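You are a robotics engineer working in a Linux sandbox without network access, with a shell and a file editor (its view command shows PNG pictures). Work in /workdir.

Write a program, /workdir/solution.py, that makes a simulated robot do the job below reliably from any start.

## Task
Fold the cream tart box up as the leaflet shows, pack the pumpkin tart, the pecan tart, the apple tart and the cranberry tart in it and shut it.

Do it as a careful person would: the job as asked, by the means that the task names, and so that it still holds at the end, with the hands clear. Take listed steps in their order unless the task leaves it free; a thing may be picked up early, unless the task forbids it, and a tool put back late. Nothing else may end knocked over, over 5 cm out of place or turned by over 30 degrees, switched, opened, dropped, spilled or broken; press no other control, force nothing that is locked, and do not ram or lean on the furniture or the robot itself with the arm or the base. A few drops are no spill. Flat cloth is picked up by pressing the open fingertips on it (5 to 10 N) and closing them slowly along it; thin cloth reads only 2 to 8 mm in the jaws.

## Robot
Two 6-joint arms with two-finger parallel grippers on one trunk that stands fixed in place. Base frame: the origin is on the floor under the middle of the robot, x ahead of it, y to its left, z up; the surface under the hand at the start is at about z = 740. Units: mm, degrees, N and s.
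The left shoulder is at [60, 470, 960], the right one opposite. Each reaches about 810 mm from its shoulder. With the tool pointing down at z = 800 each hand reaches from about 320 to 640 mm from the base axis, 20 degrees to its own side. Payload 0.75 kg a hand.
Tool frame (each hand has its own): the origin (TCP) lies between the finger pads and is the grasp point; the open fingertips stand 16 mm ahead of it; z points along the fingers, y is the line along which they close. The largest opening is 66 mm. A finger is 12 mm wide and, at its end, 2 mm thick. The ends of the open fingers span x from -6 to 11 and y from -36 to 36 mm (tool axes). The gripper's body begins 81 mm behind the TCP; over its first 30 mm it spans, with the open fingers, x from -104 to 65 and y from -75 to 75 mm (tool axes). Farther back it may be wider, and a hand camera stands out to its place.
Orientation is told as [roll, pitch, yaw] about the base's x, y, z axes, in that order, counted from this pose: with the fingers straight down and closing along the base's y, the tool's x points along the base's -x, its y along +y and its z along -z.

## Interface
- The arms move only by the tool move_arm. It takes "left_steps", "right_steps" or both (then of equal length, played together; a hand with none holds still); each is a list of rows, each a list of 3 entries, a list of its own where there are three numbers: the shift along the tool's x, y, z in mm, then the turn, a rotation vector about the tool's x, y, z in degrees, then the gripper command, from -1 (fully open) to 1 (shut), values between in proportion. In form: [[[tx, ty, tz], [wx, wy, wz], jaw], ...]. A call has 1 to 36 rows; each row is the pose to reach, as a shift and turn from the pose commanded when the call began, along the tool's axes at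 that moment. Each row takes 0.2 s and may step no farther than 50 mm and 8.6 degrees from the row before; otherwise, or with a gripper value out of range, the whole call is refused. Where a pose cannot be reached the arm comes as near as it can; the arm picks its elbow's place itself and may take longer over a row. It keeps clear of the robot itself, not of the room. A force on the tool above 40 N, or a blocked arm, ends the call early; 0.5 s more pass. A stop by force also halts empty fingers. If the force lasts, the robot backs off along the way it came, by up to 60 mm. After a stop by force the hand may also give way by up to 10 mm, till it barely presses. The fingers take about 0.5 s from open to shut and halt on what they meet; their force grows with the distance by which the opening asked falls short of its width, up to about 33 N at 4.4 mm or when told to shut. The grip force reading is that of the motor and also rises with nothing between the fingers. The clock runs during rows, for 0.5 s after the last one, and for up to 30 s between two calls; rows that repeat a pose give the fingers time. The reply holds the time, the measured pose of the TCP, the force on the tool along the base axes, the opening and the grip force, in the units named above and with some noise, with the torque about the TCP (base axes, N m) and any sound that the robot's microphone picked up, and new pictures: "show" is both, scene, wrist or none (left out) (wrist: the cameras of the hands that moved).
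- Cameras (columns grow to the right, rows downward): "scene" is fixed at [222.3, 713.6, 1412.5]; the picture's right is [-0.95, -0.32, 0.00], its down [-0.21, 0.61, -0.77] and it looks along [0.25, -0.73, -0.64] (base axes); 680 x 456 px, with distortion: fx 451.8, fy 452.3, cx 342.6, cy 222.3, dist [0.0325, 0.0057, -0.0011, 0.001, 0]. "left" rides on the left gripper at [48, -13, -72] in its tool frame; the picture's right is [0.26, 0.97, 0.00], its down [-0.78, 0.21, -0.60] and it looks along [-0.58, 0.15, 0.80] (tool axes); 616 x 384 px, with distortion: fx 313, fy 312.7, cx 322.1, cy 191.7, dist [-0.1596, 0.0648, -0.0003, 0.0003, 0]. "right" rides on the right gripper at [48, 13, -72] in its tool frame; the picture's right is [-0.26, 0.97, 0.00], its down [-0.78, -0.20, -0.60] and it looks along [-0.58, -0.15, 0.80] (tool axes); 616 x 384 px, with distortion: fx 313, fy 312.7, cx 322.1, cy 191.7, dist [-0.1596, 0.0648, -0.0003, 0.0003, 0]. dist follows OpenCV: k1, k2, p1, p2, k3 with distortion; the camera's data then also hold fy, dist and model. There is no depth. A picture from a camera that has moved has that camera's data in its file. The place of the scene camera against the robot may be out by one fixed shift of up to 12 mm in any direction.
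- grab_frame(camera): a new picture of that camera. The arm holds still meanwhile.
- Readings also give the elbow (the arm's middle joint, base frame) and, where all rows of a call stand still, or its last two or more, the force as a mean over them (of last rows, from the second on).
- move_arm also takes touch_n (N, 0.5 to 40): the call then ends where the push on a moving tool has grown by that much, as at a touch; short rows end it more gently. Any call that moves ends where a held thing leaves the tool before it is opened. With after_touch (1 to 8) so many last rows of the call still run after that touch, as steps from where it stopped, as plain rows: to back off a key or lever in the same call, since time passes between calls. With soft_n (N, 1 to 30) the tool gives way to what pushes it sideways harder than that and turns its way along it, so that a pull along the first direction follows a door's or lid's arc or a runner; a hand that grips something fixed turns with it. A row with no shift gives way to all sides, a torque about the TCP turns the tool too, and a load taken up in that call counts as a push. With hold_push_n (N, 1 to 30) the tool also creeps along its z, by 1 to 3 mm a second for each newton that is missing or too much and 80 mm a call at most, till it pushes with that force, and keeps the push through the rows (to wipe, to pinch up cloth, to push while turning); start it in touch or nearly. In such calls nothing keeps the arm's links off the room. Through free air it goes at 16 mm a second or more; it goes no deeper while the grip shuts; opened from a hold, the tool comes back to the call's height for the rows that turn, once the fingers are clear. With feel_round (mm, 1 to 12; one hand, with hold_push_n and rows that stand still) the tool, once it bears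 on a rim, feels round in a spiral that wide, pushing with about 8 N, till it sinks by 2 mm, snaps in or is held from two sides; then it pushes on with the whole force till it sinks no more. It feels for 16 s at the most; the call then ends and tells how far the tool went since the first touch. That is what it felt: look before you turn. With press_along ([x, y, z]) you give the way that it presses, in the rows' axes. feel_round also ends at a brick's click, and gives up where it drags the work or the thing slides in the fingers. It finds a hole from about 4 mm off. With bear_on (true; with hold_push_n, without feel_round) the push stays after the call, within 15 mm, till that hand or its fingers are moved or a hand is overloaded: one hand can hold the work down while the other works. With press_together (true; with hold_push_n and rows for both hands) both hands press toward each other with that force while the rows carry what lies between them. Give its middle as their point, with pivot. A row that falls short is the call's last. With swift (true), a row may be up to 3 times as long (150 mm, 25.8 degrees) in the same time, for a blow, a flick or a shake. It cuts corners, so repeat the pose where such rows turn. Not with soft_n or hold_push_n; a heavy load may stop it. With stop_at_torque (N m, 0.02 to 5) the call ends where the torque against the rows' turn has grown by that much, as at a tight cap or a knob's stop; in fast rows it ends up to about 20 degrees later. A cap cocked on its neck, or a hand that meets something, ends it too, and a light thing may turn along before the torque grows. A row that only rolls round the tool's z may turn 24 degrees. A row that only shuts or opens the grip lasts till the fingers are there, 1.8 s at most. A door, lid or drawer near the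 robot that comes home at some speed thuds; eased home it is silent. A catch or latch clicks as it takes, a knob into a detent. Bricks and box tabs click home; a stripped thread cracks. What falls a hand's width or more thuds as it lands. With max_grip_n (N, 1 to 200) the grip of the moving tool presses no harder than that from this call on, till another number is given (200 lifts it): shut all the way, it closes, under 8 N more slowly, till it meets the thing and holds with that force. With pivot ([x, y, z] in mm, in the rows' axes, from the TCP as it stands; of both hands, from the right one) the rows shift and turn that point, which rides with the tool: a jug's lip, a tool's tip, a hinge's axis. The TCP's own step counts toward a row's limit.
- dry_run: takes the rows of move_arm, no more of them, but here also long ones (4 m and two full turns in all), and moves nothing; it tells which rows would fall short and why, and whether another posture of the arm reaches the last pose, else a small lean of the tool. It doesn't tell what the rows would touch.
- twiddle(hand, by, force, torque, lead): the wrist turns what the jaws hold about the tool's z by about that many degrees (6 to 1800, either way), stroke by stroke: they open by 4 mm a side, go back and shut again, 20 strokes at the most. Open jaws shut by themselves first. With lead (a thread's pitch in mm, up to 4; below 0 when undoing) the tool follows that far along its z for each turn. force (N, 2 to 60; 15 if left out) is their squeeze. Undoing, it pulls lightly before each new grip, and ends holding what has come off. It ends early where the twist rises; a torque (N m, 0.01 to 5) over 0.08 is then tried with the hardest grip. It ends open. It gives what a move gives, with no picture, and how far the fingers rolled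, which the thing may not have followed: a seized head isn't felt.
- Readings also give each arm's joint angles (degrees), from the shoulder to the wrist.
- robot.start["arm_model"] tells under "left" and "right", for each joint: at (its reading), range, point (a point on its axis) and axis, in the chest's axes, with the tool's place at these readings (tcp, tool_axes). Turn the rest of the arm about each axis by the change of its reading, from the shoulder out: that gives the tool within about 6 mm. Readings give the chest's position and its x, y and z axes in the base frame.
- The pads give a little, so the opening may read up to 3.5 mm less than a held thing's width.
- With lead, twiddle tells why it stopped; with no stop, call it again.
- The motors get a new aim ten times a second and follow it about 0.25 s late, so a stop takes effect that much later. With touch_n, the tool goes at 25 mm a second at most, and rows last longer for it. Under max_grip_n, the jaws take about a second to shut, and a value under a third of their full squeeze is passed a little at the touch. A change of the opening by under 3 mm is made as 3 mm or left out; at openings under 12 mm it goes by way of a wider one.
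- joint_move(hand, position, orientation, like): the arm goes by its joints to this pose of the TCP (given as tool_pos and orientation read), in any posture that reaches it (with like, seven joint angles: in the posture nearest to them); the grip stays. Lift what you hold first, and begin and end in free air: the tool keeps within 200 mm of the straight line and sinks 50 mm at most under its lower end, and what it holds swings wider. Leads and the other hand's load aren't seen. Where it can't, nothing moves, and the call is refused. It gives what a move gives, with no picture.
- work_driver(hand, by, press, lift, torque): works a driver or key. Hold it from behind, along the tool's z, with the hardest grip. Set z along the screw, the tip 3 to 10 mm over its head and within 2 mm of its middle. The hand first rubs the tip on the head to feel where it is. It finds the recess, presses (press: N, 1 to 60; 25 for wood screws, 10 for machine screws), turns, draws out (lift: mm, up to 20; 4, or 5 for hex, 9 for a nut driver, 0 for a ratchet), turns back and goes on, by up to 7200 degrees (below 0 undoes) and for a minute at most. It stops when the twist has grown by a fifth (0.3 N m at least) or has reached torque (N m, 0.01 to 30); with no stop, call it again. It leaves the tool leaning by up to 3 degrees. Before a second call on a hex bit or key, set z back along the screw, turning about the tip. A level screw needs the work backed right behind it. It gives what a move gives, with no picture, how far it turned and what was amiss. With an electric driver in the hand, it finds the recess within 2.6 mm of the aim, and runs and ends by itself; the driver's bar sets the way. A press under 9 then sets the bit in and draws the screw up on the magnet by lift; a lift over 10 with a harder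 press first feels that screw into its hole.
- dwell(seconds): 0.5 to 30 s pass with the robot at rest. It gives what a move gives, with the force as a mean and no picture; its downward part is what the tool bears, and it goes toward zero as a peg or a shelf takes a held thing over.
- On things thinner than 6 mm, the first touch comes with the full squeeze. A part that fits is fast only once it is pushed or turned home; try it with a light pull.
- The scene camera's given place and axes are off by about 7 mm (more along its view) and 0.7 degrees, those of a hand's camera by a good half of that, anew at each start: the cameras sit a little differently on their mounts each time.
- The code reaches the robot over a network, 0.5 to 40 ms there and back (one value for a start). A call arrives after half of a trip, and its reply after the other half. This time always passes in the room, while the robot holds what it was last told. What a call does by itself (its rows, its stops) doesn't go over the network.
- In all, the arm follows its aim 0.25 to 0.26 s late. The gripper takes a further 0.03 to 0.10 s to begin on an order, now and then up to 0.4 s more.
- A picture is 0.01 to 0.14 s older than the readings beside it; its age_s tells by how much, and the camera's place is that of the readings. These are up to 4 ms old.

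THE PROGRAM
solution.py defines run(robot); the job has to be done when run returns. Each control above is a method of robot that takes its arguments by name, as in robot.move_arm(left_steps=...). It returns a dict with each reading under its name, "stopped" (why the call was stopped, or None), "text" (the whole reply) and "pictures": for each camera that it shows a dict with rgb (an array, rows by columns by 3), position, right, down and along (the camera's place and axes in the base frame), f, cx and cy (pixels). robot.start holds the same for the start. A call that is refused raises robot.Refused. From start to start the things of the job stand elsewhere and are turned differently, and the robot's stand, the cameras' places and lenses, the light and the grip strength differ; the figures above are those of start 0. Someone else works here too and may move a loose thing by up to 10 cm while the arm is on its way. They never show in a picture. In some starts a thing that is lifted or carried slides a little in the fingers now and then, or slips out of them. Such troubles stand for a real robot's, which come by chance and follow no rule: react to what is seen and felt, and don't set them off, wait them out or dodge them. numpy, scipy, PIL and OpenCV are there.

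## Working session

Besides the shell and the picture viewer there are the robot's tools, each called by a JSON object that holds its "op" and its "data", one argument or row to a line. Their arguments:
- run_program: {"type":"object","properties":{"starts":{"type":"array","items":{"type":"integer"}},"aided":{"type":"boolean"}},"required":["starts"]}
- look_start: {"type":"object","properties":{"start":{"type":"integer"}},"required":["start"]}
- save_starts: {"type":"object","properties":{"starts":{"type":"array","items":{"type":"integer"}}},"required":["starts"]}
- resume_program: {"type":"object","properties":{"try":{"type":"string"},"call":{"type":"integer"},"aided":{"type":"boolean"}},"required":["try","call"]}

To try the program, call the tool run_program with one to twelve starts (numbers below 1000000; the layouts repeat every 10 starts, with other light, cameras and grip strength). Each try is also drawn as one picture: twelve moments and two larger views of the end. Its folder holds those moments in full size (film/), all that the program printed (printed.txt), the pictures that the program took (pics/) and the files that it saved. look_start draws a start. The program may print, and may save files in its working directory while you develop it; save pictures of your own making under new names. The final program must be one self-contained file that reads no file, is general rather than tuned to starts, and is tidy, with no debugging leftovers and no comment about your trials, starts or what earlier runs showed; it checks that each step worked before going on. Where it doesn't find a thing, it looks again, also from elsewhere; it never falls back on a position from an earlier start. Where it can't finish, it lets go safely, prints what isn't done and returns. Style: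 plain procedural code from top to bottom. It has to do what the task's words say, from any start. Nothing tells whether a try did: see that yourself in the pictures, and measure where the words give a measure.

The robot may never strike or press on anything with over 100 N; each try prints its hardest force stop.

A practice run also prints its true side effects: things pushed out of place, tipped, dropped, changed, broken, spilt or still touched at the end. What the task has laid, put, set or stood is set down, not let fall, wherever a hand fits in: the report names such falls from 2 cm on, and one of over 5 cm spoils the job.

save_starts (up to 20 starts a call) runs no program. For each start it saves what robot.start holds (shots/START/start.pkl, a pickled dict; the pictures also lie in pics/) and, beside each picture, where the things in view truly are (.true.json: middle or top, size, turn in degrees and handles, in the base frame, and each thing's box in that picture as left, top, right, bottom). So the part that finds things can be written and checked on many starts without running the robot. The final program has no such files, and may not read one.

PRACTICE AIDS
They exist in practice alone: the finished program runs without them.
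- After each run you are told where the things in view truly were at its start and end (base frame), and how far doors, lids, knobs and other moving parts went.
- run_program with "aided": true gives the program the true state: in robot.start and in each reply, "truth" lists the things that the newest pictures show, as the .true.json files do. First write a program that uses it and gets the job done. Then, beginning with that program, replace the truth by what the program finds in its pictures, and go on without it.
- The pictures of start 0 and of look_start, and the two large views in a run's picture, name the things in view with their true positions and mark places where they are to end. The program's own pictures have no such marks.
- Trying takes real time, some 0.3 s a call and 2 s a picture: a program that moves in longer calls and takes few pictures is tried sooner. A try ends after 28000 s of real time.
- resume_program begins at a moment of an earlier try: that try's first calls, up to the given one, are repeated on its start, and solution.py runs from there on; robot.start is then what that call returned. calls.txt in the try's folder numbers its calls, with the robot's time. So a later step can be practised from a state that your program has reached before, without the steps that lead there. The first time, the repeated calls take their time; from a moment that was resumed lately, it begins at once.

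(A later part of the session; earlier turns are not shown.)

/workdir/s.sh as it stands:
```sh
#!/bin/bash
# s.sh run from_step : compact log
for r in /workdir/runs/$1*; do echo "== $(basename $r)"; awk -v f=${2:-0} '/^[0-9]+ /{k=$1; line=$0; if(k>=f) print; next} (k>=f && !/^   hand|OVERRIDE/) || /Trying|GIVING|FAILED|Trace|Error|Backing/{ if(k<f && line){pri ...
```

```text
truly, at the start (base frame, mm): cream tart box middle [424.0, 103.0, 741.0], turned 24.0 degrees; pumpkin tart middle [367.0, -231.0, 762.0], turned -102.0 degrees; cream tart box inside top [423.0, 105.0, 743.0], turned 24.0 degrees; pecan tart middle [349.0, -315.0, 762.0], turned -62.0 degrees; apple tart middle [461.0, -252.0, 762.0], turned -22.0 degrees; cranberry tart middle [442.0, -336.0, 762.0], turned 18.0 degrees; serving board middle [405.0, -283.0, 746.0], turned -102.0 degrees; cream tart box left side middle [326.0, 59.0, 741.0], turned to -0.0 degrees (shut 90.0, open 0.0); cream tart box left front ear middle [371.0, -39.0, 741.0], turned to -0.0 degrees (shut 90.0, open 0.0); cream tart box left back ear middle [282.0, 156.0, 741.0], turned to 0.0 degrees (shut 90.0, open 0.0); cream tart box front wall middle [468.0, 5.0, 741.0], turned to -0.0 degrees (shut 90.0, open 0.0); cream tart box wall top middle [480.0, -21.0, 741.0], turned to -0.0 degrees (shut 90.0, open 0.0); cream tart box back wall middle [379.0, 201.0, 741.0], turned to -0.0 degrees (shut 90.0, open 0.0); cream tart box inner wall middle [492.0, -47.0, 741.0], turned to -0.0 degrees (shut 90.0, open 0.0); cream tart box left lid wing middle [248.0, 256.0, 741.0], turned to 0.0 degrees (shut 90.0, open 0.0); cream tart box right side middle [521.0, 147.0, 741.0], turned to -0.0 degrees (shut 90.0, open 0.0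)
truly, at the end (base frame, mm): cream tart box middle [355.0, -50.0, 741.0], turned 6.0 degrees; pumpkin tart middle [367.0, -231.0, 762.0], turned -102.0 degrees; cream tart box inside top [355.0, -49.0, 743.0], turned 6.0 degrees; pecan tart middle [349.0, -315.0, 762.0], turned -62.0 degrees; apple tart middle [461.0, -252.0, 762.0], turned -22.0 degrees; cranberry tart middle [442.0, -336.0, 762.0], turned 18.0 degrees; cream tart box lid flap middle [326.0, 243.0, 803.0], turned to 17.8 degrees (shut 90.0, open 0.0); serving board middle [405.0, -283.0, 746.0], turned -102.0 degrees; cream tart box lid middle [335.0, 154.0, 767.0], turned to 16.1 degrees (shut 90.0, open 0.0); cream tart box wall top middle [363.0, -128.0, 793.0], turned to 86.6 degrees (shut 90.0, open 0.0); cream tart box right lid wing middle [431.0, 167.0, 768.0], turned to 0.1 degrees (shut 90.0, open 0.0); cream tart box left lid wing middle [238.0, 148.0, 768.0], turned to 0.1 degrees (shut 90.0, open 0.0); cream tart box front wall middle [363.0, -132.0, 767.0], turned to 89.5 degrees (shut 90.0, open 0.0); cream tart box inner wall middle [362.0, -125.0, 768.0], turned to 92.5 degrees (shut 90.0, open 0.0); cream tart box left side middle [273.0, -58.0, 767.0], turned to 89.0 degrees (shut 90.0, open 0.0); cream tart box back wall middle [345.0, 56.0, 742.0], turned to 2.0 degrees (shut 90.0, open 0.0)
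truly, parts that move: cream tart box left side turns from 90 (shut) to 0 (open) degrees: -0 at the start, -0 to 155.9 on the way, 89 at the end; cream tart box left front ear turns from 90 (shut) to 0 (open) degrees: -0 at the start, -62.4 to 152.1 on the way, 89.6 at the end; cream tart box left back ear turns from 90 (shut) to 0 (open) degrees: 0 at the start, -62.4 to 155 on the way, 81.4 at the end; cream tart box front wall turns from 90 (shut) to 0 (open) degrees: -0 at the start, -0.4 to 90.8 on the way, 89.5 at the end; cream tart box wall top turns from 90 (shut) to 0 (open) degrees: -0 at the start, -0 to 97.1 on the way, 86.6 at the end; cream tart box back wall turns from 90 (shut) to 0 (open) degrees: -0 at the start, -1.7 to 3.1 on the way, 2 at the end; cream tart box inner wall turns from 90 (shut) to 0 (open) degrees: -0 at the start, -0 to 116 on the way, 92.5 at the end; cream tart box left lid wing turns from 90 (shut) to 0 (open) degrees: 0 at the start, 0 to 0.1 on the way, 0.1 at the end

start 44: the program ran to its end; ended at 1501 s after 991 calls; force stops 1, the hardest at 40 N; side effects: none; picture: runs/089_start44/film.png
truly, at the start (base frame, mm): cream tart box middle [465.0, 39.0, 741.0], turned 0.0 degrees; pumpkin tart middle [364.0, -298.0, 762.0], turned -77.0 degrees; cream tart box inside top [465.0, 40.0, 743.0], turned 0.0 degrees; pecan tart middle [382.0, -382.0, 762.0], turned -37.0 degrees; apple tart middle [457.0, -277.0, 762.0], turned 3.0 degrees; cranberry tart middle [476.0, -361.0, 762.0], turned 43.0 degrees; cream tart box left front ear middle [357.0, -68.0, 741.0], turned to -0.0 degrees (shut 90.0, open 0.0); cream tart box left side middle [357.0, 40.0, 741.0], turned to -0.0 degrees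 (shut 90.0, open 0.0); serving board middle [420.0, -329.0, 746.0], turned -77.0 degrees; cream tart box left back ear middle [358.0, 146.0, 741.0], turned to 0.0 degrees (shut 90.0, open 0.0); cream tart box front wall middle [464.0, -69.0, 741.0], turned to -0.0 degrees (shut 90.0, open 0.0); cream tart box wall top middle [463.0, -97.0, 741.0], turned to -0.0 degrees (shut 90.0, open 0.0); cream tart box inner wall middle [463.0, -126.0, 741.0], turned to -0.0 degrees (shut 90.0, open 0.0); cream tart box back wall middle [465.0, 146.0, 741.0], turned to -0.0 degrees (shut 90.0, open 0.0); cream tart box left lid wing middle [370.0, 252.0, 741.0], turned to 0.0 degrees (shut 90.0, open 0.0); cream tart box right front ear middle [571.0, -70.0, 741.0], turned to -0.0 degrees (shut 90.0, open 0.0)
truly, at the end (base frame, mm): cream tart box middle [381.0, -51.0, 741.0], turned 6.0 degrees; serving board middle [420.0, -329.0, 746.0], turned -77.0 degrees; cream tart box wall top middle [389.0, -129.0, 793.0], turned to 88.7 degrees (shut 90.0, open 0.0); cream tart box front wall middle [390.0, -132.0, 767.0], turned to 89.4 degrees (shut 90.0, open 0.0); cream tart box lid flap middle [388.0, -121.0, 774.0], turned to 87.9 degrees (shut 90.0, open 0.0); cream tart box inner wall middle [389.0, -125.0, 767.0], turned to 90.5 degrees (shut 90.0, open 0.0); cream tart box right front ear middle [441.0, -123.0, 767.0], turned to 89.6 degrees (shut 90.0, open 0.0); cream tart box lid middle [380.0, -44.0, 794.0], turned to 91.6 degrees (shut 90.0, open 0.0); cream tart box left lid wing middle [303.0, -56.0, 774.0], turned to 88.0 degrees (shut 90.0, open 0.0); cream tart box left side middle [300.0, -60.0, 767.0], turned to 90.0 degrees (shut 90.0, open 0.0); cream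 tart box back wall middle [371.0, 31.0, 767.0], turned to 87.4 degrees (shut 90.0, open 0.0); cream tart box right back ear middle [425.0, 33.0, 767.0], turned to 89.4 degrees (shut 90.0, open 0.0); cream tart box right lid wing middle [457.0, -39.0, 774.0], turned to 88.0 degrees (shut 90.0, open 0.0); cream tart box right side middle [462.0, -42.0, 767.0], turned to 89.6 degrees (shut 90.0, open 0.0)
truly, parts that move: cream tart box left front ear turns from 90 (shut) to 0 (open) degrees: -0 at the start, -70 to 158.6 on the way, 89.6 at the end; cream tart box left side turns from 90 (shut) to 0 (open) degrees: -0 at the start, -0 to 158.2 on the way, 90 at the end; cream tart box left back ear turns from 90 (shut) to 0 (open) degrees: 0 at the start, -69.9 to 160.6 on the way, 91.6 at the end; cream tart box front wall turns from 90 (shut) to 0 (open) degrees: -0 at the start, -0.1 to 91.3 on the way, 89.4 at the end; cream tart box wall top turns from 90 (shut) to 0 (open) degrees: -0 at the start, -0 to 116.6 on the way, 88.7 at the end; cream tart box inner wall turns from 90 (shut) to 0 (open) degrees: -0 at the start, -0 to 117 on the way, 90.5 at the end; cream tart box back wall turns from 90 (shut) to 0 (open) degrees: -0 at the start, -0.6 to 90.5 on the way, 87.4 at the end; cream tart box left lid wing turns from 90 (shut) to 0 (open) degrees: 0 at the start, -0.1 to 158.5 on the way, 88 at the end

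start 45: the program ran to its end; ended at 1729 s after 1141 calls; force stops 0; side effects: none; picture: runs/089_start45/film.png
truly, at the start (base frame, mm): cream tart box middle [314.0, 139.0, 741.0], turned 15.0 degrees; pumpkin tart middle [510.0, -91.0, 762.0], turned -43.0 degrees; cream tart box inside top [314.0, 140.0, 743.0], turned 15.0 degrees; pecan tart middle [573.0, -149.0, 762.0], turned -3.0 degrees; apple tart middle [575.0, -20.0, 762.0], turned 37.0 degrees; cranberry tart middle [638.0, -78.0, 762.0], turned 77.0 degrees; cream tart box front wall middle [342.0, 35.0, 741.0], turned to -0.0 degrees (shut 90.0, open 0.0); cream tart box right side middle [417.0, 167.0, 741.0], turned to -0.0 degrees (shut 90.0, open 0.0); cream tart box wall top middle [350.0, 8.0, 741.0], turned to -0.0 degrees (shut 90.0, open 0.0); cream tart box left side middle [211.0, 110.0, 741.0], turned to -0.0 degrees (shut 90.0, open 0.0); cream tart box right front ear middle [446.0, 64.0, 741.0], turned to -0.0 degrees (shut 90.0, open 0.0); cream tart box back wall middle [286.0, 242.0, 741.0], turned to -0.0 degrees (shut 90.0, open 0.0); cream tart box inner wall middle [358.0, -20.0, 741.0], turned to 0.0 degrees (shut 90.0, open 0.0); cream tart box left front ear middle [239.0, 7.0, 741.0], turned to -0.0 degrees (shut 90.0, open 0.0); cream tart box right back ear middle [389.0, 270.0, 741.0], turned to 0.0 degrees (shut 90.0, open 0.0); cream tart box left back ear middle [183.0, 213.0, 741.0], turned to 0.0 degrees (shut 90.0, open 0.0)
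truly, at the end (base frame, mm): cream tart box middle [377.0, 19.0, 741.0], turned 17.0 degrees; pumpkin tart middle [354.0, -15.0, 753.0], turned -103.0 degrees; box leaflet middle [606.0, 403.0, 873.0], turned -57.0 degrees; cream tart box back wall middle [352.0, 98.0, 767.0], turned to 87.5 degrees (shut 90.0, open 0.0); cream tart box left back ear middle [303.0, 78.0, 767.0], turned to 89.4 degrees (shut 90.0, open 0.0); cream tart box wall top middle [400.0, -56.0, 793.0], turned to 82.2 degrees (shut 90.0, open 0.0); cream tart box lid middle [375.0, 26.0, 794.0], turned to 91.7 degrees (shut 90.0, open 0.0); cream tart box front wall middle [401.0, -59.0, 767.0], turned to 89.5 degrees (shut 90.0, open 0.0); cream tart box lid flap middle [398.0, -48.0, 774.0], turned to 87.9 degrees (shut 90.0, open 0.0); cream tart box inner wall middle [399.0, -52.0, 768.0], turned to 96.9 degrees (shut 90.0, open 0.0); cream tart box right side middle [455.0, 44.0, 767.0], turned to 89.5 degrees (shut 90.0, open 0.0); cream tart box left lid wing middle [303.0, 0.0, 774.0], turned to 93.6 degrees (shut 90.0, open 0.0); cream tart box left side middle [299.0, -5.0, 767.0], turned to 89.6 degrees (shut 90.0, open 0.0)
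truly, parts that move: cream tart box front wall turns from 90 (shut) to 0 (open) degrees: -0 at the start, -0.8 to 91.3 on the way, 89.5 at the end; cream tart box right side turns from 90 (shut) to 0 (open) degrees: -0 at the start, -0 to 159.7 on the way, 89.5 at the end; cream tart box wall top turns from 90 (shut) to 0 (open) degrees: -0 at the start, -0 to 95.5 on the way, 82.2 at the end; cream tart box left side turns from 90 (shut) to 0 (open) degrees: -0 at the start, -0 to 158.5 on the way, 89.6 at the end; cream tart box right front ear turns from 90 (shut) to 0 (open) degrees: -0 at the start, -74.7 to 149.8 on the way, 89.6 at the end; cream tart box back wall turns from 90 (shut) to 0 (open) degrees: -0 at the start, -0.9 to 90.5 on the way, 87.5 at the end; cream tart box inner wall turns from 90 (shut) to 0 (open) degrees: 0 at the start, -0.1 to 119.4 on the way, 96.9 at the end; cream tart box left front ear turns from 90 (shut) to 0 (open) degrees: -0 at the start, -70.9 to 157.5 on the way, 89.6 at the end

start 46: the program ran to its end; ended at 1731 s after 1150 calls; force stops 0; side effects: none; picture: runs/089_start46/film.png
truly, at the start (base frame, mm): cream tart box middle [419.0, 138.0, 741.0], turned 62.0 degrees; pumpkin tart middle [526.0, -133.0, 762.0], turned -38.0 degrees; cream tart box inside top [418.0, 139.0, 743.0], turned 62.0 degrees; pecan tart middle [594.0, -185.0, 762.0], turned 2.0 degrees; apple tart middle [585.0, -57.0, 762.0], turned 42.0 degrees; cranberry tart middle [653.0, -109.0, 762.0], turned 82.0 degrees; cream tart box back wall middle [325.0, 188.0, 741.0], turned to -0.0 degrees (shut 90.0, open 0.0); cream tart box right back ear middle [375.0, 283.0, 741.0], turned to 0.0 degrees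 (shut 90.0, open 0.0); cream tart box right side middle [470.0, 233.0, 741.0], turned to -0.0 degrees (shut 90.0, open 0.0); cream tart box left back ear middle [275.0, 94.0, 741.0], turned to 0.0 degrees (shut 90.0, open 0.0); cream tart box lid middle [234.0, 236.0, 741.0], turned to 0.0 degrees (shut 90.0, open 0.0); cream tart box left side middle [369.0, 43.0, 741.0], turned to -0.0 degrees (shut 90.0, open 0.0); cream tart box right lid wing middle [277.0, 323.0, 741.0], turned to 0.0 degrees (shut 90.0, open 0.0); cream tart box front wall middle [514.0, 88.0, 741.0], turned to -0.0 degrees (shut 90.0, open 0.0); cream tart box left lid wing middle [186.0, 152.0, 741.0], turned to 0.0 degrees (shut 90.0, open 0.0); cream tart box right front ear middle [564.0, 182.0, 741.0], turned to -0.0 degrees (shut 90.0, open 0.0)
truly, at the end (base frame, mm): cream tart box middle [384.0, -6.0, 741.0], turned 23.0 degrees; box leaflet middle [607.0, 453.0, 873.0], turned -49.0 degrees; cream tart box wall top middle [414.0, -78.0, 793.0], turned to 83.8 degrees (shut 90.0, open 0.0); cream tart box back wall middle [352.0, 70.0, 767.0], turned to 87.6 degrees (shut 90.0, open 0.0); cream tart box front wall middle [416.0, -81.0, 767.0], turned to 89.5 degrees (shut 90.0, open 0.0); cream tart box inner wall middle [413.0, -75.0, 768.0], turned to 95.4 degrees (shut 90.0, open 0.0); cream tart box lid flap middle [411.0, -70.0, 769.0], turned to 86.6 degrees (shut 90.0, open 0.0); cream tart box left back ear middle [305.0, 46.0, 767.0], turned to 89.4 degrees (shut 90.0, open 0.0); cream tart box left side middle [309.0, -37.0, 767.0], turned to 89.6 degrees (shut 90.0, open 0.0); cream tart box left lid wing middle [313.0, -31.0, 772.0], turned to 94.0 degrees (shut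 90.0, open 0.0); cream tart box lid middle [381.0, 1.0, 791.0], turned to 93.2 degrees (shut 90.0, open 0.0); cream tart box right side middle [459.0, 26.0, 767.0], turned to 89.6 degrees (shut 90.0, open 0.0); serving board middle [590.0, -121.0, 746.0], turned -38.0 degrees
truly, parts that move: cream tart box back wall turns from 90 (shut) to 0 (open) degrees: -0 at the start, -1.6 to 90.5 on the way, 87.6 at the end; cream tart box right back ear turns from 90 (shut) to 0 (open) degrees: 0 at the start, -73.9 to 157.1 on the way, 89.6 at the end; cream tart box right side turns from 90 (shut) to 0 (open) degrees: -0 at the start, -0 to 159.5 on the way, 89.6 at the end; cream tart box left back ear turns from 90 (shut) to 0 (open) degrees: 0 at the start, -68.7 to 156.7 on the way, 89.4 at the end; cream tart box lid turns from 90 (shut) to 0 (open) degrees: 0 at the start, -0.7 to 93.3 on the way, 93.2 at the end; cream tart box left side turns from 90 (shut) to 0 (open) degrees: -0 at the start, -0 to 157.8 on the way, 89.6 at the end; cream tart box right lid wing turns from 90 (shut) to 0 (open) degrees: 0 at the start, -0.5 to 156.7 on the way, 88 at the end; cream tart box front wall turns from 90 (shut) to 0 (open) degrees: -0 at the start, -0.1 to 91.1 on the way, 89.5 at the end

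start 47: the program ran to its end; ended at 1583 s after 1060 calls; force stops 0; side effects: none; picture: runs/089_start47/film.png
truly, at the start (base frame, mm): cream tart box middle [403.0, 24.0, 741.0], turned -10.0 degrees; pumpkin tart middle [439.0, -222.0, 762.0], turned -102.0 degrees; cream tart box inside top [404.0, 25.0, 743.0], turned -10.0 degrees; pecan tart middle [421.0, -306.0, 762.0], turned -62.0 degrees; apple tart middle [533.0, -242.0, 762.0], turned -22.0 degrees; cranberry tart middle [515.0, -326.0, 762.0], turned 18.0 degrees; serving board middle [477.0, -274.0, 746.0], turned -102.0 degrees; cream tart box inner wall middle [376.0, -139.0, 741.0], turned to -0.0 degrees (shut 90.0, open 0.0); cream tart box left side middle [298.0, 42.0, 741.0], turned to -0.0 degrees (shut 90.0, open 0.0); cream tart box wall top middle [380.0, -110.0, 741.0], turned to -0.0 degrees (shut 90.0, open 0.0); cream tart box left front ear middle [280.0, -64.0, 741.0], turned to -0.0 degrees (shut 90.0, open 0.0); cream tart box front wall middle [385.0, -82.0, 741.0], turned to -0.0 degrees (shut 90.0, open 0.0); cream tart box right front ear middle [491.0, -100.0, 741.0], turned to -0.0 degrees (shut 90.0, open 0.0); cream tart box left back ear middle [316.0, 147.0, 741.0], turned to 0.0 degrees (shut 90.0, open 0.0); cream tart box back wall middle [421.0, 130.0, 741.0], turned to -0.0 degrees (shut 90.0, open 0.0); cream tart box right side middle [509.0, 6.0, 741.0], turned to -0.0 degrees (shut 90.0, open 0.0)
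truly, at the end (base frame, mm): cream tart box middle [373.0, -29.0, 741.0], turned -18.0 degrees; serving board middle [477.0, -274.0, 746.0], turned -102.0 degrees; cream tart box wall top middle [350.0, -104.0, 793.0], turned to 86.5 degrees (shut 90.0, open 0.0); cream tart box front wall middle [349.0, -108.0, 767.0], turned to 89.4 degrees (shut 90.0, open 0.0); cream tart box lid flap middle [352.0, -96.0, 774.0], turned to 88.0 degrees (shut 90.0, open 0.0); cream tart box inner wall middle [351.0, -101.0, 768.0], turned to 92.7 degrees (shut 90.0, open 0.0); cream tart box left front ear middle [300.0, -88.0, 767.0], turned to 89.6 degrees (shut 90.0, open 0.0); cream tart box lid middle [375.0, -23.0, 794.0], turned to 91.6 degrees (shut 90.0, open 0.0); cream tart box back wall middle [398.0, 49.0, 767.0], turned to 87.5 degrees (shut 90.0, open 0.0); cream tart box right side middle [451.0, -54.0, 767.0], turned to 89.5 degrees (shut 90.0, open 0.0); cream tart box left lid wing middle [300.0, -3.0, 774.0], turned to 88.0 degrees (shut 90.0, open 0.0); cream tart box left side middle [295.0, -5.0, 767.0], turned to 89.5 degrees (shut 90.0, open 0.0)
truly, parts that move: cream tart box inner wall turns from 90 (shut) to 0 (open) degrees: -0 at the start, -0.1 to 111.3 on the way, 92.7 at the end; cream tart box left side turns from 90 (shut) to 0 (open) degrees: -0 at the start, -0 to 159.4 on the way, 89.5 at the end; cream tart box wall top turns from 90 (shut) to 0 (open) degrees: -0 at the start, -0 to 91.3 on the way, 86.5 at the end; cream tart box left front ear turns from 90 (shut) to 0 (open) degrees: -0 at the start, -73.6 to 158.2 on the way, 89.6 at the end; cream tart box front wall turns from 90 (shut) to 0 (open) degrees: -0 at the start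, -0.8 to 90.5 on the way, 89.4 at the end; cream tart box right front ear turns from 90 (shut) to 0 (open) degrees: -0 at the start, -74.9 to 149.7 on the way, 89.6 at the end; cream tart box left back ear turns from 90 (shut) to 0 (open) degrees: 0 at the start, -73.6 to 159.5 on the way, 89.4 at the end; cream tart box back wall turns from 90 (shut) to 0 (open) degrees: -0 at the start, -1.8 to 90.5 on the way, 87.5 at the end

start 48: the program ran to its end; ended at 1244 s after 807 calls; force stops 1, the hardest at 40 N; side effects: none; picture: runs/089_start48/film.png
truly, at the start (base frame, mm): cream tart box middle [424.0, 155.0, 741.0], turned 68.0 degrees; pumpkin tart middle [530.0, -94.0, 762.0], turned -49.0 degrees; cream tart box inside top [422.0, 155.0, 743.0], turned 68.0 degrees; pecan tart middle [587.0, -159.0, 762.0], turned -9.0 degrees; apple tart middle [602.0, -31.0, 762.0], turned 31.0 degrees; cranberry tart middle [659.0, -95.0, 762.0], turned 71.0 degrees; cream tart box back wall middle [324.0, 196.0, 741.0], turned to -0.0 degrees (shut 90.0, open 0.0); cream tart box left back ear middle [284.0, 97.0, 741.0], turned to 0.0 degrees (shut 90.0, open 0.0); cream tart box left side middle [383.0, 56.0, 741.0], turned to -0.0 degrees (shut 90.0, open 0.0); cream tart box lid middle [230.0, 235.0, 741.0], turned to 0.0 degrees (shut 90.0, open 0.0); cream tart box left lid wing middle [190.0, 147.0, 741.0], turned to 0.0 degrees (shut 90.0, open 0.0); cream tart box right back ear middle [366.0, 294.0, 741.0], turned to 0.0 degrees (shut 90.0, open 0.0); cream tart box right side middle [465.0, 254.0, 741.0], turned to -0.0 degrees (shut 90.0, open 0.0); cream tart box right lid wing middle [264.0, 325.0, 741.0], turned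 to 0.0 degrees (shut 90.0, open 0.0); cream tart box front wall middle [523.0, 114.0, 741.0], turned to -0.0 degrees (shut 90.0, open 0.0); cream tart box left front ear middle [482.0, 15.0, 741.0], turned to -0.0 degrees (shut 90.0, open 0.0)
truly, at the end (base frame, mm): cream tart box middle [348.0, 71.0, 742.0], turned 4.0 degrees; pumpkin tart middle [530.0, -94.0, 762.0], turned -49.0 degrees; cream tart box inside top [348.0, 73.0, 743.0], turned 4.0 degrees; pecan tart middle [587.0, -159.0, 762.0], turned -9.0 degrees; apple tart middle [602.0, -31.0, 762.0], turned 31.0 degrees; cranberry tart middle [659.0, -95.0, 762.0], turned 71.0 degrees; cream tart box lid flap middle [330.0, 377.0, 742.0], turned to 0.0 degrees (shut 90.0, open 0.0); cream tart box lid middle [336.0, 280.0, 741.0], turned to -0.0 degrees (shut 90.0, open 0.0); cream tart box left lid wing middle [239.0, 277.0, 742.0], turned to 0.0 degrees (shut 90.0, open 0.0); cream tart box right lid wing middle [432.0, 289.0, 742.0], turned to 0.0 degrees (shut 90.0, open 0.0); cream tart box left back ear middle [290.0, 145.0, 768.0], turned to 92.5 degrees (shut 90.0, open 0.0); cream tart box right back ear middle [397.0, 152.0, 768.0], turned to 91.0 degrees (shut 90.0, open 0.0); cream tart box back wall middle [342.0, 178.0, 742.0], turned to -0.0 degrees (shut 90.0, open 0.0); box leaflet middle [626.0, 359.0, 873.0], turned -55.0 degrees; cream tart box left side middle [266.0, 66.0, 767.0], turned to 88.7 degrees (shut 90.0, open 0.0); cream tart box right side middle [430.0, 76.0, 767.0], turned to 88.7 degrees (shut 90.0, open 0.0)
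truly, parts that move: cream tart box back wall turns from 90 (shut) to 0 (open) degrees: -0 at the start, -0.4 to 0.2 on the way, -0 at the end; cream tart box left back ear turns from 90 (shut) to 0 (open) degrees: 0 at the start, -71.2 to 161.1 on the way, 92.5 at the end; cream tart box left side turns from 90 (shut) to 0 (open) degrees: -0 at the start, -0 to 158.6 on the way, 88.7 at the end; cream tart box lid turns from 90 (shut) to 0 (open) degrees: 0 at the start, -0.1 to 0.1 on the way, -0 at the end; cream tart box left lid wing turns from 90 (shut) to 0 (open) degrees: 0 at the start, 0 to 0 on the way, 0 at the end; cream tart box right back ear turns from 90 (shut) to 0 (open) degrees: 0 at the start, -76.1 to 159.4 on the way, 91 at the end; cream tart box right side turns from 90 (shut) to 0 (open) degrees: -0 at the start, -0 to 160.2 on the way, 88.7 at the end; cream tart box right lid wing turns from 90 (shut) to 0 (open) degrees: 0 at the start, 0 to 0 on the way, 0 at the end

start 49: the program ran to its end; ended at 812 s after 479 calls; force stops 0; side effects: none; picture: runs/089_start49/film.png
truly, at the start (base frame, mm): cream tart box middle [448.0, 56.0, 741.0], turned 19.0 degrees; pumpkin tart middle [365.0, -245.0, 762.0], turned -96.0 degrees; cream tart box inside top [447.0, 57.0, 743.0], turned 19.0 degrees; pecan tart middle [356.0, -330.0, 762.0], turned -56.0 degrees; apple tart middle [460.0, -255.0, 762.0], turned -16.0 degrees; cranberry tart middle [451.0, -340.0, 762.0], turned 24.0 degrees; serving board middle [408.0, -292.0, 746.0], turned -96.0 degrees; cream tart box left side middle [347.0, 20.0, 741.0], turned to -0.0 degrees (shut 90.0, open 0.0); cream tart box left back ear middle [311.0, 121.0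, 741.0], turned to 0.0 degrees (shut 90.0, open 0.0); cream tart box left front ear middle [383.0, -81.0, 741.0], turned to -0.0 degrees (shut 90.0, open 0.0); cream tart box back wall middle [412.0, 157.0, 741.0], turned to -0.0 degrees (shut 90.0, open 0.0); cream tart box front wall middle [483.0, -46.0, 741.0], turned to -0.0 degrees (shut 90.0, open 0.0); cream tart box inner wall middle [502.0, -100.0, 741.0], turned to -0.0 degrees (shut 90.0, open 0.0); cream tart box left lid wing middle [286.0, 224.0, 741.0], turned to 0.0 degrees (shut 90.0, open 0.0); cream tart box wall top middle [493.0, -73.0, 741.0], turned to -0.0 degrees (shut 90.0, open 0.0); cream tart box lid middle [378.0, 253.0, 741.0], turned to 0.0 degrees (shut 90.0, open 0.0)
truly, at the end (base frame, mm): cream tart box middle [406.0, 153.0, 742.0], turned -17.0 degrees; pumpkin tart middle [365.0, -245.0, 762.0], turned -96.0 degrees; cream tart box inside top [407.0, 155.0, 743.0], turned -17.0 degrees; pecan tart middle [356.0, -330.0, 762.0], turned -56.0 degrees; apple tart middle [460.0, -255.0, 762.0], turned -16.0 degrees; cranberry tart middle [451.0, -340.0, 762.0], turned 24.0 degrees; cream tart box left back ear middle [376.0, 245.0, 770.0], turned to 87.9 degrees (shut 90.0, open 0.0); cream tart box left lid wing middle [375.0, 384.0, 742.0], turned to 0.0 degrees (shut 90.0, open 0.0); serving board middle [408.0, -292.0, 746.0], turned -96.0 degrees; cream tart box left side middle [326.0, 177.0, 767.0], turned to 84.4 degrees (shut 90.0, open 0.0); cream tart box back wall middle [437.0, 256.0, 742.0], turned to 0.0 degrees (shut 90.0, open 0.0); cream tart box lid middle [466.0, 354.0, 741.0], turned to -0.0 degrees (shut 90.0, open 0.0); cream tart box right back ear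 middle [484.0, 212.0, 771.0], turned to 88.5 degrees (shut 90.0, open 0.0); cream tart box lid flap middle [494.0, 447.0, 742.0], turned to 0.0 degrees (shut 90.0, open 0.0); cream tart box left front ear middle [329.0, 89.0, 770.0], turned to 78.9 degrees (shut 90.0, open 0.0); cream tart box right lid wing middle [560.0, 329.0, 742.0], turned to 0.6 degrees (shut 90.0, open 0.0)
truly, parts that move: cream tart box left side turns from 90 (shut) to 0 (open) degrees: -0 at the start, -0 to 159 on the way, 84.4 at the end; cream tart box left back ear turns from 90 (shut) to 0 (open) degrees: 0 at the start, -72.5 to 156 on the way, 87.9 at the end; cream tart box left front ear turns from 90 (shut) to 0 (open) degrees: -0 at the start, -72.5 to 152.8 on the way, 78.9 at the end; cream tart box back wall turns from 90 (shut) to 0 (open) degrees: -0 at the start, -0 to 0.2 on the way, 0 at the end; cream tart box front wall turns from 90 (shut) to 0 (open) degrees: -0 at the start, -2.3 to 31.1 on the way, 12.6 at the end; cream tart box inner wall turns from 90 (shut) to 0 (open) degrees: -0 at the start, -0 to 49.5 on the way, 18.2 at the end; cream tart box left lid wing turns from 90 (shut) to 0 (open) degrees: 0 at the start, 0 to 0 on the way, 0 at the end; cream tart box wall top turns from 90 (shut) to 0 (open) degrees: -0 at the start, -1.9 to 90.6 on the way, 39.8 at the end

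start 56: the program ran to its end; ended at 1550 s after 1047 calls; force stops 0; side effects: none; picture: runs/089_start56/film.png
truly, at the start (base frame, mm): cream tart box middle [419.0, 138.0, 741.0], turned 62.0 degrees; pumpkin tart middle [526.0, -133.0, 762.0], turned -38.0 degrees; cream tart box inside top [418.0, 139.0, 743.0], turned 62.0 degrees; pecan tart middle [594.0, -185.0, 762.0], turned 2.0 degrees; apple tart middle [585.0, -57.0, 762.0], turned 42.0 degrees; cranberry tart middle [653.0, -109.0, 762.0], turned 82.0 degrees; cream tart box back wall middle [325.0, 188.0, 741.0], turned to -0.0 degrees (shut 90.0, open 0.0); cream tart box right back ear middle [375.0, 283.0, 741.0], turned to 0.0 degrees (shut 90.0, open 0.0); cream tart box right side middle [470.0, 233.0, 741.0], turned to -0.0 degrees (shut 90.0, open 0.0); cream tart box left back ear middle [275.0, 94.0, 741.0], turned to 0.0 degrees (shut 90.0, open 0.0); cream tart box lid middle [234.0, 236.0, 741.0], turned to 0.0 degrees (shut 90.0, open 0.0); cream tart box left side middle [369.0, 43.0, 741.0], turned to -0.0 degrees (shut 90.0, open 0.0); cream tart box right lid wing middle [277.0, 323.0, 741.0], turned to 0.0 degrees (shut 90.0, open 0.0); cream tart box front wall middle [514.0, 88.0, 741.0], turned to -0.0 degrees (shut 90.0, open 0.0); cream tart box left lid wing middle [186.0, 152.0, 741.0], turned to 0.0 degrees (shut 90.0, open 0.0); cream tart box right front ear middle [564.0, 182.0, 741.0], turned to -0.0 degrees (shut 90.0, open 0.0)
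truly, at the end (base frame, mm): cream tart box middle [385.0, -4.0, 741.0], turned 19.0 degrees; pumpkin tart middle [360.0, -43.0, 753.0], turned -87.0 degrees; box leaflet middle [607.0, 453.0, 873.0], turned -49.0 degrees; cream tart box wall top middle [411.0, -78.0, 792.0], turned to 90.8 degrees (shut 90.0, open 0.0); cream tart box right back ear middle [409.0, 87.0, 767.0], turned to 89.6 degrees (shut 90.0, open 0.0); cream tart box back wall middle [357.0, 74.0, 767.0], turned to 87.5 degrees (shut 90.0, open 0.0); cream tart box front wall middle [412.0, -81.0, 767.0], turned to 89.4 degrees (shut 90.0, open 0.0); cream tart box lid flap middle [408.0, -70.0, 772.0], turned to 87.5 degrees (shut 90.0, open 0.0); cream tart box inner wall middle [410.0, -75.0, 767.0], turned to 88.4 degrees (shut 90.0, open 0.0); cream tart box left back ear middle [309.0, 52.0, 767.0], turned to 89.4 degrees (shut 90.0, open 0.0); cream tart box left side middle [308.0, -31.0, 767.0], turned to 89.5 degrees (shut 90.0, open 0.0); cream tart box left lid wing middle [312.0, -26.0, 773.0], turned to 94.1 degrees (shut 90.0, open 0.0); cream tart box lid middle [382.0, 3.0, 793.0], turned to 92.1 degrees (shut 90.0, open 0.0); cream tart box right lid wing middle [457.0, 25.0, 773.0], turned to 88.0 degrees (shut 90.0, open 0.0); cream tart box right side middle [462.0, 23.0, 767.0], turned to 89.5 degrees (shut 90.0, open 0.0); serving board middle [590.0, -121.0, 746.0], turned -38.0 degrees
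truly, parts that move: cream tart box back wall turns from 90 (shut) to 0 (open) degrees: -0 at the start, -0.3 to 90.5 on the way, 87.5 at the end; cream tart box right back ear turns from 90 (shut) to 0 (open) degrees: 0 at the start, -75 to 156.7 on the way, 89.6 at the end; cream tart box right side turns from 90 (shut) to 0 (open) degrees: -0 at the start, -0 to 159.8 on the way, 89.5 at the end; cream tart box left back ear turns from 90 (shut) to 0 (open) degrees: 0 at the start, -69.8 to 156.2 on the way, 89.4 at the end; cream tart box lid turns from 90 (shut) to 0 (open) degrees: 0 at the start, -0.1 to 92.2 on the way, 92.1 at the end; cream tart box left side turns from 90 (shut) to 0 (open) degrees: -0 at the start, -0 to 158.2 on the way, 89.5 at the end; cream tart box right lid wing turns from 90 (shut) to 0 (open) degrees: 0 at the start, 0 to 157.4 on the way, 88 at the end; cream tart box front wall turns from 90 (shut) to 0 (open) degrees: -0 at the start, -0.3 to 90.9 on the way, 89.4 at the end

start 58: the program ran to its end; ended at 1337 s after 874 calls; force stops 0; side effects: none; picture: runs/089_start58/film.png
truly, at the start (base frame, mm): cream tart box middle [424.0, 154.0, 741.0], turned 67.0 degrees; pumpkin tart middle [530.0, -94.0, 762.0], turned -49.0 degrees; cream tart box inside top [422.0, 155.0, 743.0], turned 67.0 degrees; pecan tart middle [587.0, -159.0, 762.0], turned -9.0 degrees; apple tart middle [602.0, -31.0, 762.0], turned 31.0 degrees; cranberry tart middle [659.0, -95.0, 762.0], turned 71.0 degrees; cream tart box left back ear middle [284.0, 96.0, 741.0], turned to 0.0 degrees (shut 90.0, open 0.0); cream tart box left side middle [383.0, 55.0, 741.0], turned to -0.0 degrees (shut 90.0, open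 0.0); cream tart box back wall middle [325.0, 195.0, 741.0], turned to -0.0 degrees (shut 90.0, open 0.0); cream tart box left lid wing middle [190.0, 147.0, 741.0], turned to 0.0 degrees (shut 90.0, open 0.0); cream tart box left front ear middle [482.0, 14.0, 741.0], turned to -0.0 degrees (shut 90.0, open 0.0); cream tart box lid middle [230.0, 235.0, 741.0], turned to 0.0 degrees (shut 90.0, open 0.0); cream tart box front wall middle [523.0, 113.0, 741.0], turned to -0.0 degrees (shut 90.0, open 0.0); cream tart box right back ear middle [366.0, 294.0, 741.0], turned to 0.0 degrees (shut 90.0, open 0.0); cream tart box right side middle [465.0, 253.0, 741.0], turned to -0.0 degrees (shut 90.0, open 0.0); cream tart box wall top middle [549.0, 102.0, 741.0], turned to -0.0 degrees (shut 90.0, open 0.0)
truly, at the end (base frame, mm): cream tart box middle [376.0, 69.0, 742.0], turned 5.0 degrees; pumpkin tart middle [530.0, -94.0, 762.0], turned -49.0 degrees; cream tart box inside top [376.0, 71.0, 743.0], turned 5.0 degrees; pecan tart middle [587.0, -159.0, 762.0], turned -9.0 degrees; apple tart middle [602.0, -31.0, 762.0], turned 31.0 degrees; cranberry tart middle [659.0, -95.0, 762.0], turned 71.0 degrees; cream tart box lid flap middle [348.0, 374.0, 742.0], turned to 0.1 degrees (shut 90.0, open 0.0); cream tart box lid middle [357.0, 277.0, 742.0], turned to -0.0 degrees (shut 90.0, open 0.0); cream tart box left lid wing middle [261.0, 272.0, 742.0], turned to 0.0 degrees (shut 90.0, open 0.0); cream tart box right lid wing middle [453.0, 289.0, 742.0], turned to 0.0 degrees (shut 90.0, open 0.0); cream tart box left back ear middle [317.0, 144.0, 766.0], turned to 85.6 degrees (shut 90.0, open 0.0); cream tart box back wall middle [366.0, 176.0, 742.0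], turned to 0.0 degrees (shut 90.0, open 0.0); cream tart box right back ear middle [421.0, 155.0, 767.0], turned to 82.7 degrees (shut 90.0, open 0.0); box leaflet middle [626.0, 359.0, 873.0], turned -55.0 degrees; cream tart box left side middle [296.0, 62.0, 767.0], turned to 91.9 degrees (shut 90.0, open 0.0); cream tart box right side middle [457.0, 76.0, 767.0], turned to 90.9 degrees (shut 90.0, open 0.0)
truly, parts that move: cream tart box left back ear turns from 90 (shut) to 0 (open) degrees: 0 at the start, -63.7 to 157.4 on the way, 85.6 at the end; cream tart box left side turns from 90 (shut) to 0 (open) degrees: -0 at the start, -0 to 156.3 on the way, 91.9 at the end; cream tart box back wall turns from 90 (shut) to 0 (open) degrees: -0 at the start, -0.4 to 0.1 on the way, 0 at the end; cream tart box left lid wing turns from 90 (shut) to 0 (open) degrees: 0 at the start, 0 to 0 on the way, 0 at the end; cream tart box left front ear turns from 90 (shut) to 0 (open) degrees: -0 at the start, -63.8 to 160.6 on the way, 89.1 at the end; cream tart box lid turns from 90 (shut) to 0 (open) degrees: 0 at the start, 0 to 0.2 on the way, -0 at the end; cream tart box front wall turns from 90 (shut) to 0 (open) degrees: -0 at the start, -0.1 to 90.5 on the way, 51.8 at the end; cream tart box right back ear turns from 90 (shut) to 0 (open) degrees: 0 at the start, -73.8 to 157.6 on the way, 82.7 at the end
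```

```bash
cd /workdir; ./s.sh 089_start41 20 170 | cut -c1-170 | awk 'NR>14' | head -60; ./s.sh 089_start43 11 200; ./s.sh 089_start49 8 200
```

```text
      l tips [165 106] [191  49] want [163 106] [188  48] F [0 1] [ 4 19] box [ 2. -1.  0.] BW 44 L 15 LF 65 LLW 86 RLW 84 LBE 91 RBE 89 887
      l tips [149  78] [175  21] want [146  78] [172  21] F [1 2] [ 3 19] box [ 2. -1.  0.] BW 44 L 15 LF 65 LLW 86 RLW 84 LBE 91 RBE 89 890
      l tips [119  94] [144  37] want [117  95] [143  37] F [ 1 -2] [ 2 20] box [ 2. -1.  0.] BW 63 L 15 LF 65 LLW 86 RLW 84 LBE 91 RBE 89 893
      l tips [ 91 101] [116  44] want [ 90 100] [116  43] F [ 1 -2] [ 3 20] box [ 2. -1.  0.] BW 78 L 18 LF 65 LLW 86 RLW 84 LBE 91 RBE 89 896
      l tips [64 99] [89 42] want [69 99] [94 41] F [2 2] [ 4 20] box [ 2. -1.  0.] BW 90 L 22 LF 65 LLW 86 RLW 84 LBE 91 RBE 90 899
      l tips [58 95] [83 38] want [57 95] [83 37] F [7 4] [ 2 20] box [ 2. -1.  0.] BW 90 L 31 LF 65 LLW 86 RLW 84 LBE 91 RBE 91 902
      l tips [49 88] [83 36] want [49 89] [83 37] F [ 5 -2] [ 0 22] box [ 2. -1.  0.] BW 90 L 44 LF 65 LLW 87 RLW 84 LBE 91 RBE 91 905
      l tips [44 84] [84 36] want [44 84] [83 37] F [ 4 -1] [ 1 19] box [ 2. -2.  0.] BW 90 L 52 LF 65 LLW 88 RLW 84 LBE 91 RBE 91 908
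      l tips [42 79] [84 37] want [41 80] [83 37] F [1 0] [ 3 20] box [ 2. -2.  0.] BW 90 L 57 LF 65 LLW 88 RLW 84 LBE 91 RBE 91 911
      r tips [-77  56] [-77  56] want [-78  57] [-78  57] F [-4 -3] [ 2 -1] box [ 2. -2.  0.] BW 90 L 58 LF 65 LLW 88 RLW 87 LBE 91 RBE 91 914
      r tips [-74  66] [-74  66] want [-84  67] [-84  67] F [ 4 -5] [0 0] box [ 1. -9.  0.] BW 90 L 60 LF 65 LLW 88 RLW 87 LBE 91 RBE 91 917
      r tips [-70  76] [-70  76] want [-117   77] [-117   77] F [ 3 -4] [ 1 -1] box [  2. -47.   0.] BW 81 L 44 LF 66 LLW 88 RLW 87 LBE 91 RBE 89 920
      r tips [-41 128] [-41 128] want [-117  132] [-117  132] F [-1 -4] [ 0 -1] box [  4. -79.  -1.] BW 76 L 37 LF 66 LLW 88 RLW 87 LBE 89 RBE 89 923
      l tips [119  69] [165  32] want [38 73] [83 37] F [ 1 -3] [ 0 -4] box [  4. -79.  -1.] BW 72 L 39 LF 66 LLW 88 RLW 87 LBE 88 RBE 88 926
      r tips [ -7 125] [ 53 133] want [-78 125] [-18 133] F [-5  0] [ 0 -2] box [  5. -73.   0.] BW 62 L 27 LF 66 LLW 88 RLW 87 LBE 88 RBE 88 929
      r tips [-15  96] [ 39 104] want [-88  96] [-35 103] F [1 3] [ 0 -2] box [  5. -73.   0.] BW 60 L 32 LF 99 LLW 88 RLW 87 LBE 88 RBE 88 932
      r tips [-8 90] [ 38 105] want [-81  89] [-35 103] F [ 6 -1] [-1 -3] box [  5. -73.   0.] BW 60 L 34 LF 88 LLW 88 RLW 87 LBE 88 RBE 88 935
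      r tips [ 2 79] [ 37 102] want [-71  79] [-36 101] F [ 4 -2] [ 0 -3] box [  5. -73.   0.] BW 60 L 34 LF 81 LLW 88 RLW 87 LBE 88 RBE 88 938
      r tips [ 8 75] [ 37 101] want [-65  74] [-36  99] F [0 2] [ 0 -2] box [  5. -73.   0.] BW 60 L 34 LF 81 LLW 88 RLW 87 LBE 88 RBE 88 941
      r tips [ 5 65] [33 89] want [-67  66] [-40  89] F [1 1] [ 1 -2] box [  5. -73.   0.] BW 60 L 34 LF 81 LLW 88 RLW 87 LBE 88 RBE 88 944
      r tips [ 2 62] [30 80] want [-69  63] [-42  80] F [-3  1] [ 0 -2] box [  5. -73.   0.] BW 60 L 34 LF 81 LLW 88 RLW 87 LBE 88 RBE 88 947
      r tips [-20  67] [30 80] want [-92  67] [-42  81] F [-4  0] [ 0 -2] box [  5. -73.   0.] BW 60 L 34 LF 81 LLW 88 RLW 87 LBE 88 RBE 88 950
      r tips [-20  55] [30 69] want [-94  54] [-44  68] F [1 2] [ 0 -1] box [  5. -73.   0.] BW 60 L 34 LF 81 LLW 88 RLW 87 LBE 88 RBE 88 953
      r tips [-21  39] [29 53] want [-95  39] [-45  52] F [1 2] [ 0 -2] box [  5. -73.   0.] BW 60 L 34 LF 81 LLW 88 RLW 87 LBE 88 RBE 88 956
      hold [-19.1 -70.5   0.1] WT 81 IW 98 BW 60 L 34 LF 81 LBE 88 n 959
      l tips [138 109] [185  71] want [ 66 109] [111  72] F [-2 -2] [-1  1] box [  5. -73.   0.] BW 47 L 29 LF 81 LLW 88 RLW 87 LBE 88 RBE 88 962
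   look failed
   look failed
GIVING UP the box is not where or as it should be
calls 1012 robot s 1544.0 real s 2825 cpu 277 14:37:02
== 089_start43
11 lift the lid flap n 538 t 856
   look 4 [360.8 -38.5   6.1] err [ 0.1  1.6 -0.6] WT 86/80 IW 93/99 LF 17/17 LFE 90/90 LBE 79/80 n 570
12 fold the back wall n 570 t 909
      hold [-0.5 -2.4  0.8]  n 585
   look 4 [360.1 -41.5   5.8] err [ 0.4  0.6 -0.9] BW 3/2 L 15/16 n 605
      hold [ 2.1 -2.5 -0.2]  n 621
   look 2 [360.6 -43.5   5.9] err [-0.2  0.6 -0.7]  n 634
      hold [ 1.5 -3.9  0.6]  n 653
   look 4 [359.8 -46.2   6. ] err [ 0.  -0.1 -0.6]  n 672
      hold [ 1.1 -3.9  0.7]  n 689
   look 2 [359.5 -49.    6.1] err [ 0.7  0.1 -0.6]  n 702
GIVING UP too many tries
calls 707 robot s 1130.7 real s 2073 cpu 179 14:36:46
== 089_start49
8 lift the inner wall n 333 t 551
      hold [ 0.9  4.8 -0.7] WT 7 IW 50 n 351
   look 2 [407.  151.5 -16.8] err [ 0.4 -0.6 -0.2] WT 8/0 IW 8/18 RFE 82/80 n 361
9 fold the front wall n 361 t 595
      hold [-0.3 -0.1  0.2] WT 91 IW 37 LFE 79 RFE 87 n 376
   look 2 [406.5 152.4 -16.8] err [-0.1  0.3 -0.2] FW 28/26 WT 52/51 IW -16/25! LS 84/84 LFE 82/79 RFE 87/87 n 388
      hold [-0.3  0.2  0.3] FW -0 WT 26 IW 14 n 404
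   look 2 [406.8 153.  -16.8] err [ 0.3  1.  -0.2] FW 14/13 WT 53/40! IW 1/18! n 416
      hold [-0.4 -0.9 -0.1] FW -0 WT 28 IW 15 n 432
   look 2 [406.7 152.7 -16.7] err [ 0.1  0.6 -0.1] WT 46/40 IW 7/18 n 444
      hold [ 0.2 -0.9  0.3] FW 0 WT 29 IW 16 n 460
   look 2 [407.  152.8 -16.5] err [1.4 0.7 0.1] WT 53/40! IW 2/18! n 474
GIVING UP too many tries
calls 479 robot s 811.6 real s 1469 cpu 120 14:36:40
```

```bash
cd /workdir && for s in 40 41 42 44 45 46 47 56; do ./s.sh 089_start$s 20 170 | grep "r tips" | sed -n '3,7p' | cut -c7-90 | awk '{printf "%s | ", $0} END {print ""}' | sed 's/r tips//g; s/want \[[^]]*\] \[[^]]*\]//g; s/BW[^|]*//g' ; done; sed -n '/^def fingertip/,/^def [a-eg-z]/p' src/a_arm.py; grep -n "HAND_POINTS\|HAND_BALLS" src/a_arm.py | head
```

```text
 [-77  56] [-77  56]  F [-2  1] [-1  1] box [-3. -1.   |  [-77  55] [-77  55]  F [ 4 18] [-1  0] box [-3. -1.   |  [-76  56] [-76  56]  F [ 1 -3] [ 2 -1] box [-3. -1.   |  [-80  66] [-80  66]  F [ 2 -4] [ 1 -1] box [-3. -2.   |  [-115   77] [-115   77]  F [ 3 -2] [ 1 -1] box [- | 
 [-78  57] [-78  57]  F [-4  4] [0 0] box [ 2. -0.  0. |  [-78  56] [-78  56]  F [ 5 21] [-1  2] box [ 2. -0.   |  [-77  56] [-77  56]  F [-4 -3] [ 2 -1] box [ 2. -2.   |  [-74  66] [-74  66]  F [ 4 -5] [0 0] box [ 1. -9.  0. |  [-70  76] [-70  76]  F [ 3 -4] [ 1 -1] box [  2.  | 
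 [-77  56] [-77  56]  F [-2  2] [0 2] box [ 1. -1.  0. |  [-78  53] [-78  53]  F [ 4 16] [0 0] box [ 1. -1.  0. |  [-76  56] [-76  56]  F [ 0 -2] [ 2 -1] box [-0. -3.   |  [-79  66] [-79  66]  F [ 2 -3] [ 1 -1] box [-0. -4.   |  [-112   76] [-112   76]  F [ 1 -3] [ 2 -1] box [- | 
 [-78  57] [-78  57]  F [-1  2] [0 0] box [-3. -0. -0. |  [-79  54] [-79  54]  F [ 2 19] [-1 -1] box [-3. -0. - |  [-74  56] [-74  56]  F [ 0 -4] [ 1 -1] box [-3. -1. - |  [-82  65] [-82  65]  F [ 1 -4] [1 0] box [-3. -1. -1. |  [-115   77] [-115   77]  F [ 1 -3] [2 0] box [-3. | 
 [-76  59] [-76  59]  F [0 2] [0 1] box [-1. -1.  0.]  |  [-78  54] [-78  54]  F [ 1 17] [0 1] box [-1. -1.  0. |  [-77  58] [-77  58]  F [-1 -3] [ 1 -1] box [-1. -2.   |  [-82  67] [-82  67]  F [ 1 -3] [ 1 -1] box [-1. -2.   |  [-115   78] [-115   78]  F [ 2 -3] [ 1 -1] box [- | 
 [-75  56] [-75  56]  F [0 2] [ 0 -1] box [-2. -2. -0. |  [-76  55] [-76  55]  F [ 2 18] [ 0 -1] box [-2. -2. - |  [-75  56] [-75  56]  F [ 0 -2] [1 0] box [-4. -2. -0. |  [-80  66] [-80  66]  F [ 0 -2] [2 0] box [-3. -3. -0. |  [-114   77] [-114   77]  F [ 0 -3] [1 0] box [-3. | 
 [-78  57] [-78  57]  F [-3  2] [0 0] box [ 4. -1.  1. |  [-79  54] [-79  54]  F [ 2 20] [0 1] box [ 4. -1.  1. |  [-77  57] [-77  57]  F [ 1 -2] [ 0 -1] box [ 4. -2.   |  [-80  68] [-80  68]  F [ 2 -3] [ 1 -1] box [ 4. -2.   |  [-113   78] [-113   78]  F [ 2 -3] [1 0] box [ 4. | 
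 [-75  56] [-75  56]  F [-2  1] [0 2] box [-3. -2. -0. |  [-76  55] [-76  55]  F [ 2 18] [0 1] box [-3. -2. -0. |  [-74  57] [-74  57]  F [-1 -2] [ 1 -2] box [-3. -3. - |  [-80  67] [-80  67]  F [ 2 -2] [ 0 -1] box [-3. -3. - |  [-115   76] [-115   76]  F [ 1 -1] [ 1 -2] box [- | 
def fingertip(width, side):
    return np.array([2.5, side * width / 2, 16])


def hand_balls(p, R, width):
292:HAND_BALLS = np.array([(0, y, -84, 24) for y in (-58, -29, 0, 29, 58)] + [(0, 0, z, 43) for z in (-118, -158, -198)]
303:HAND_POINTS = np.vstack([crust(*b) for b in HAND_BLOCKS])
323:    balls = np.vstack([HAND_BALLS, finger, finger * [1, -1, 1, 1]])
```

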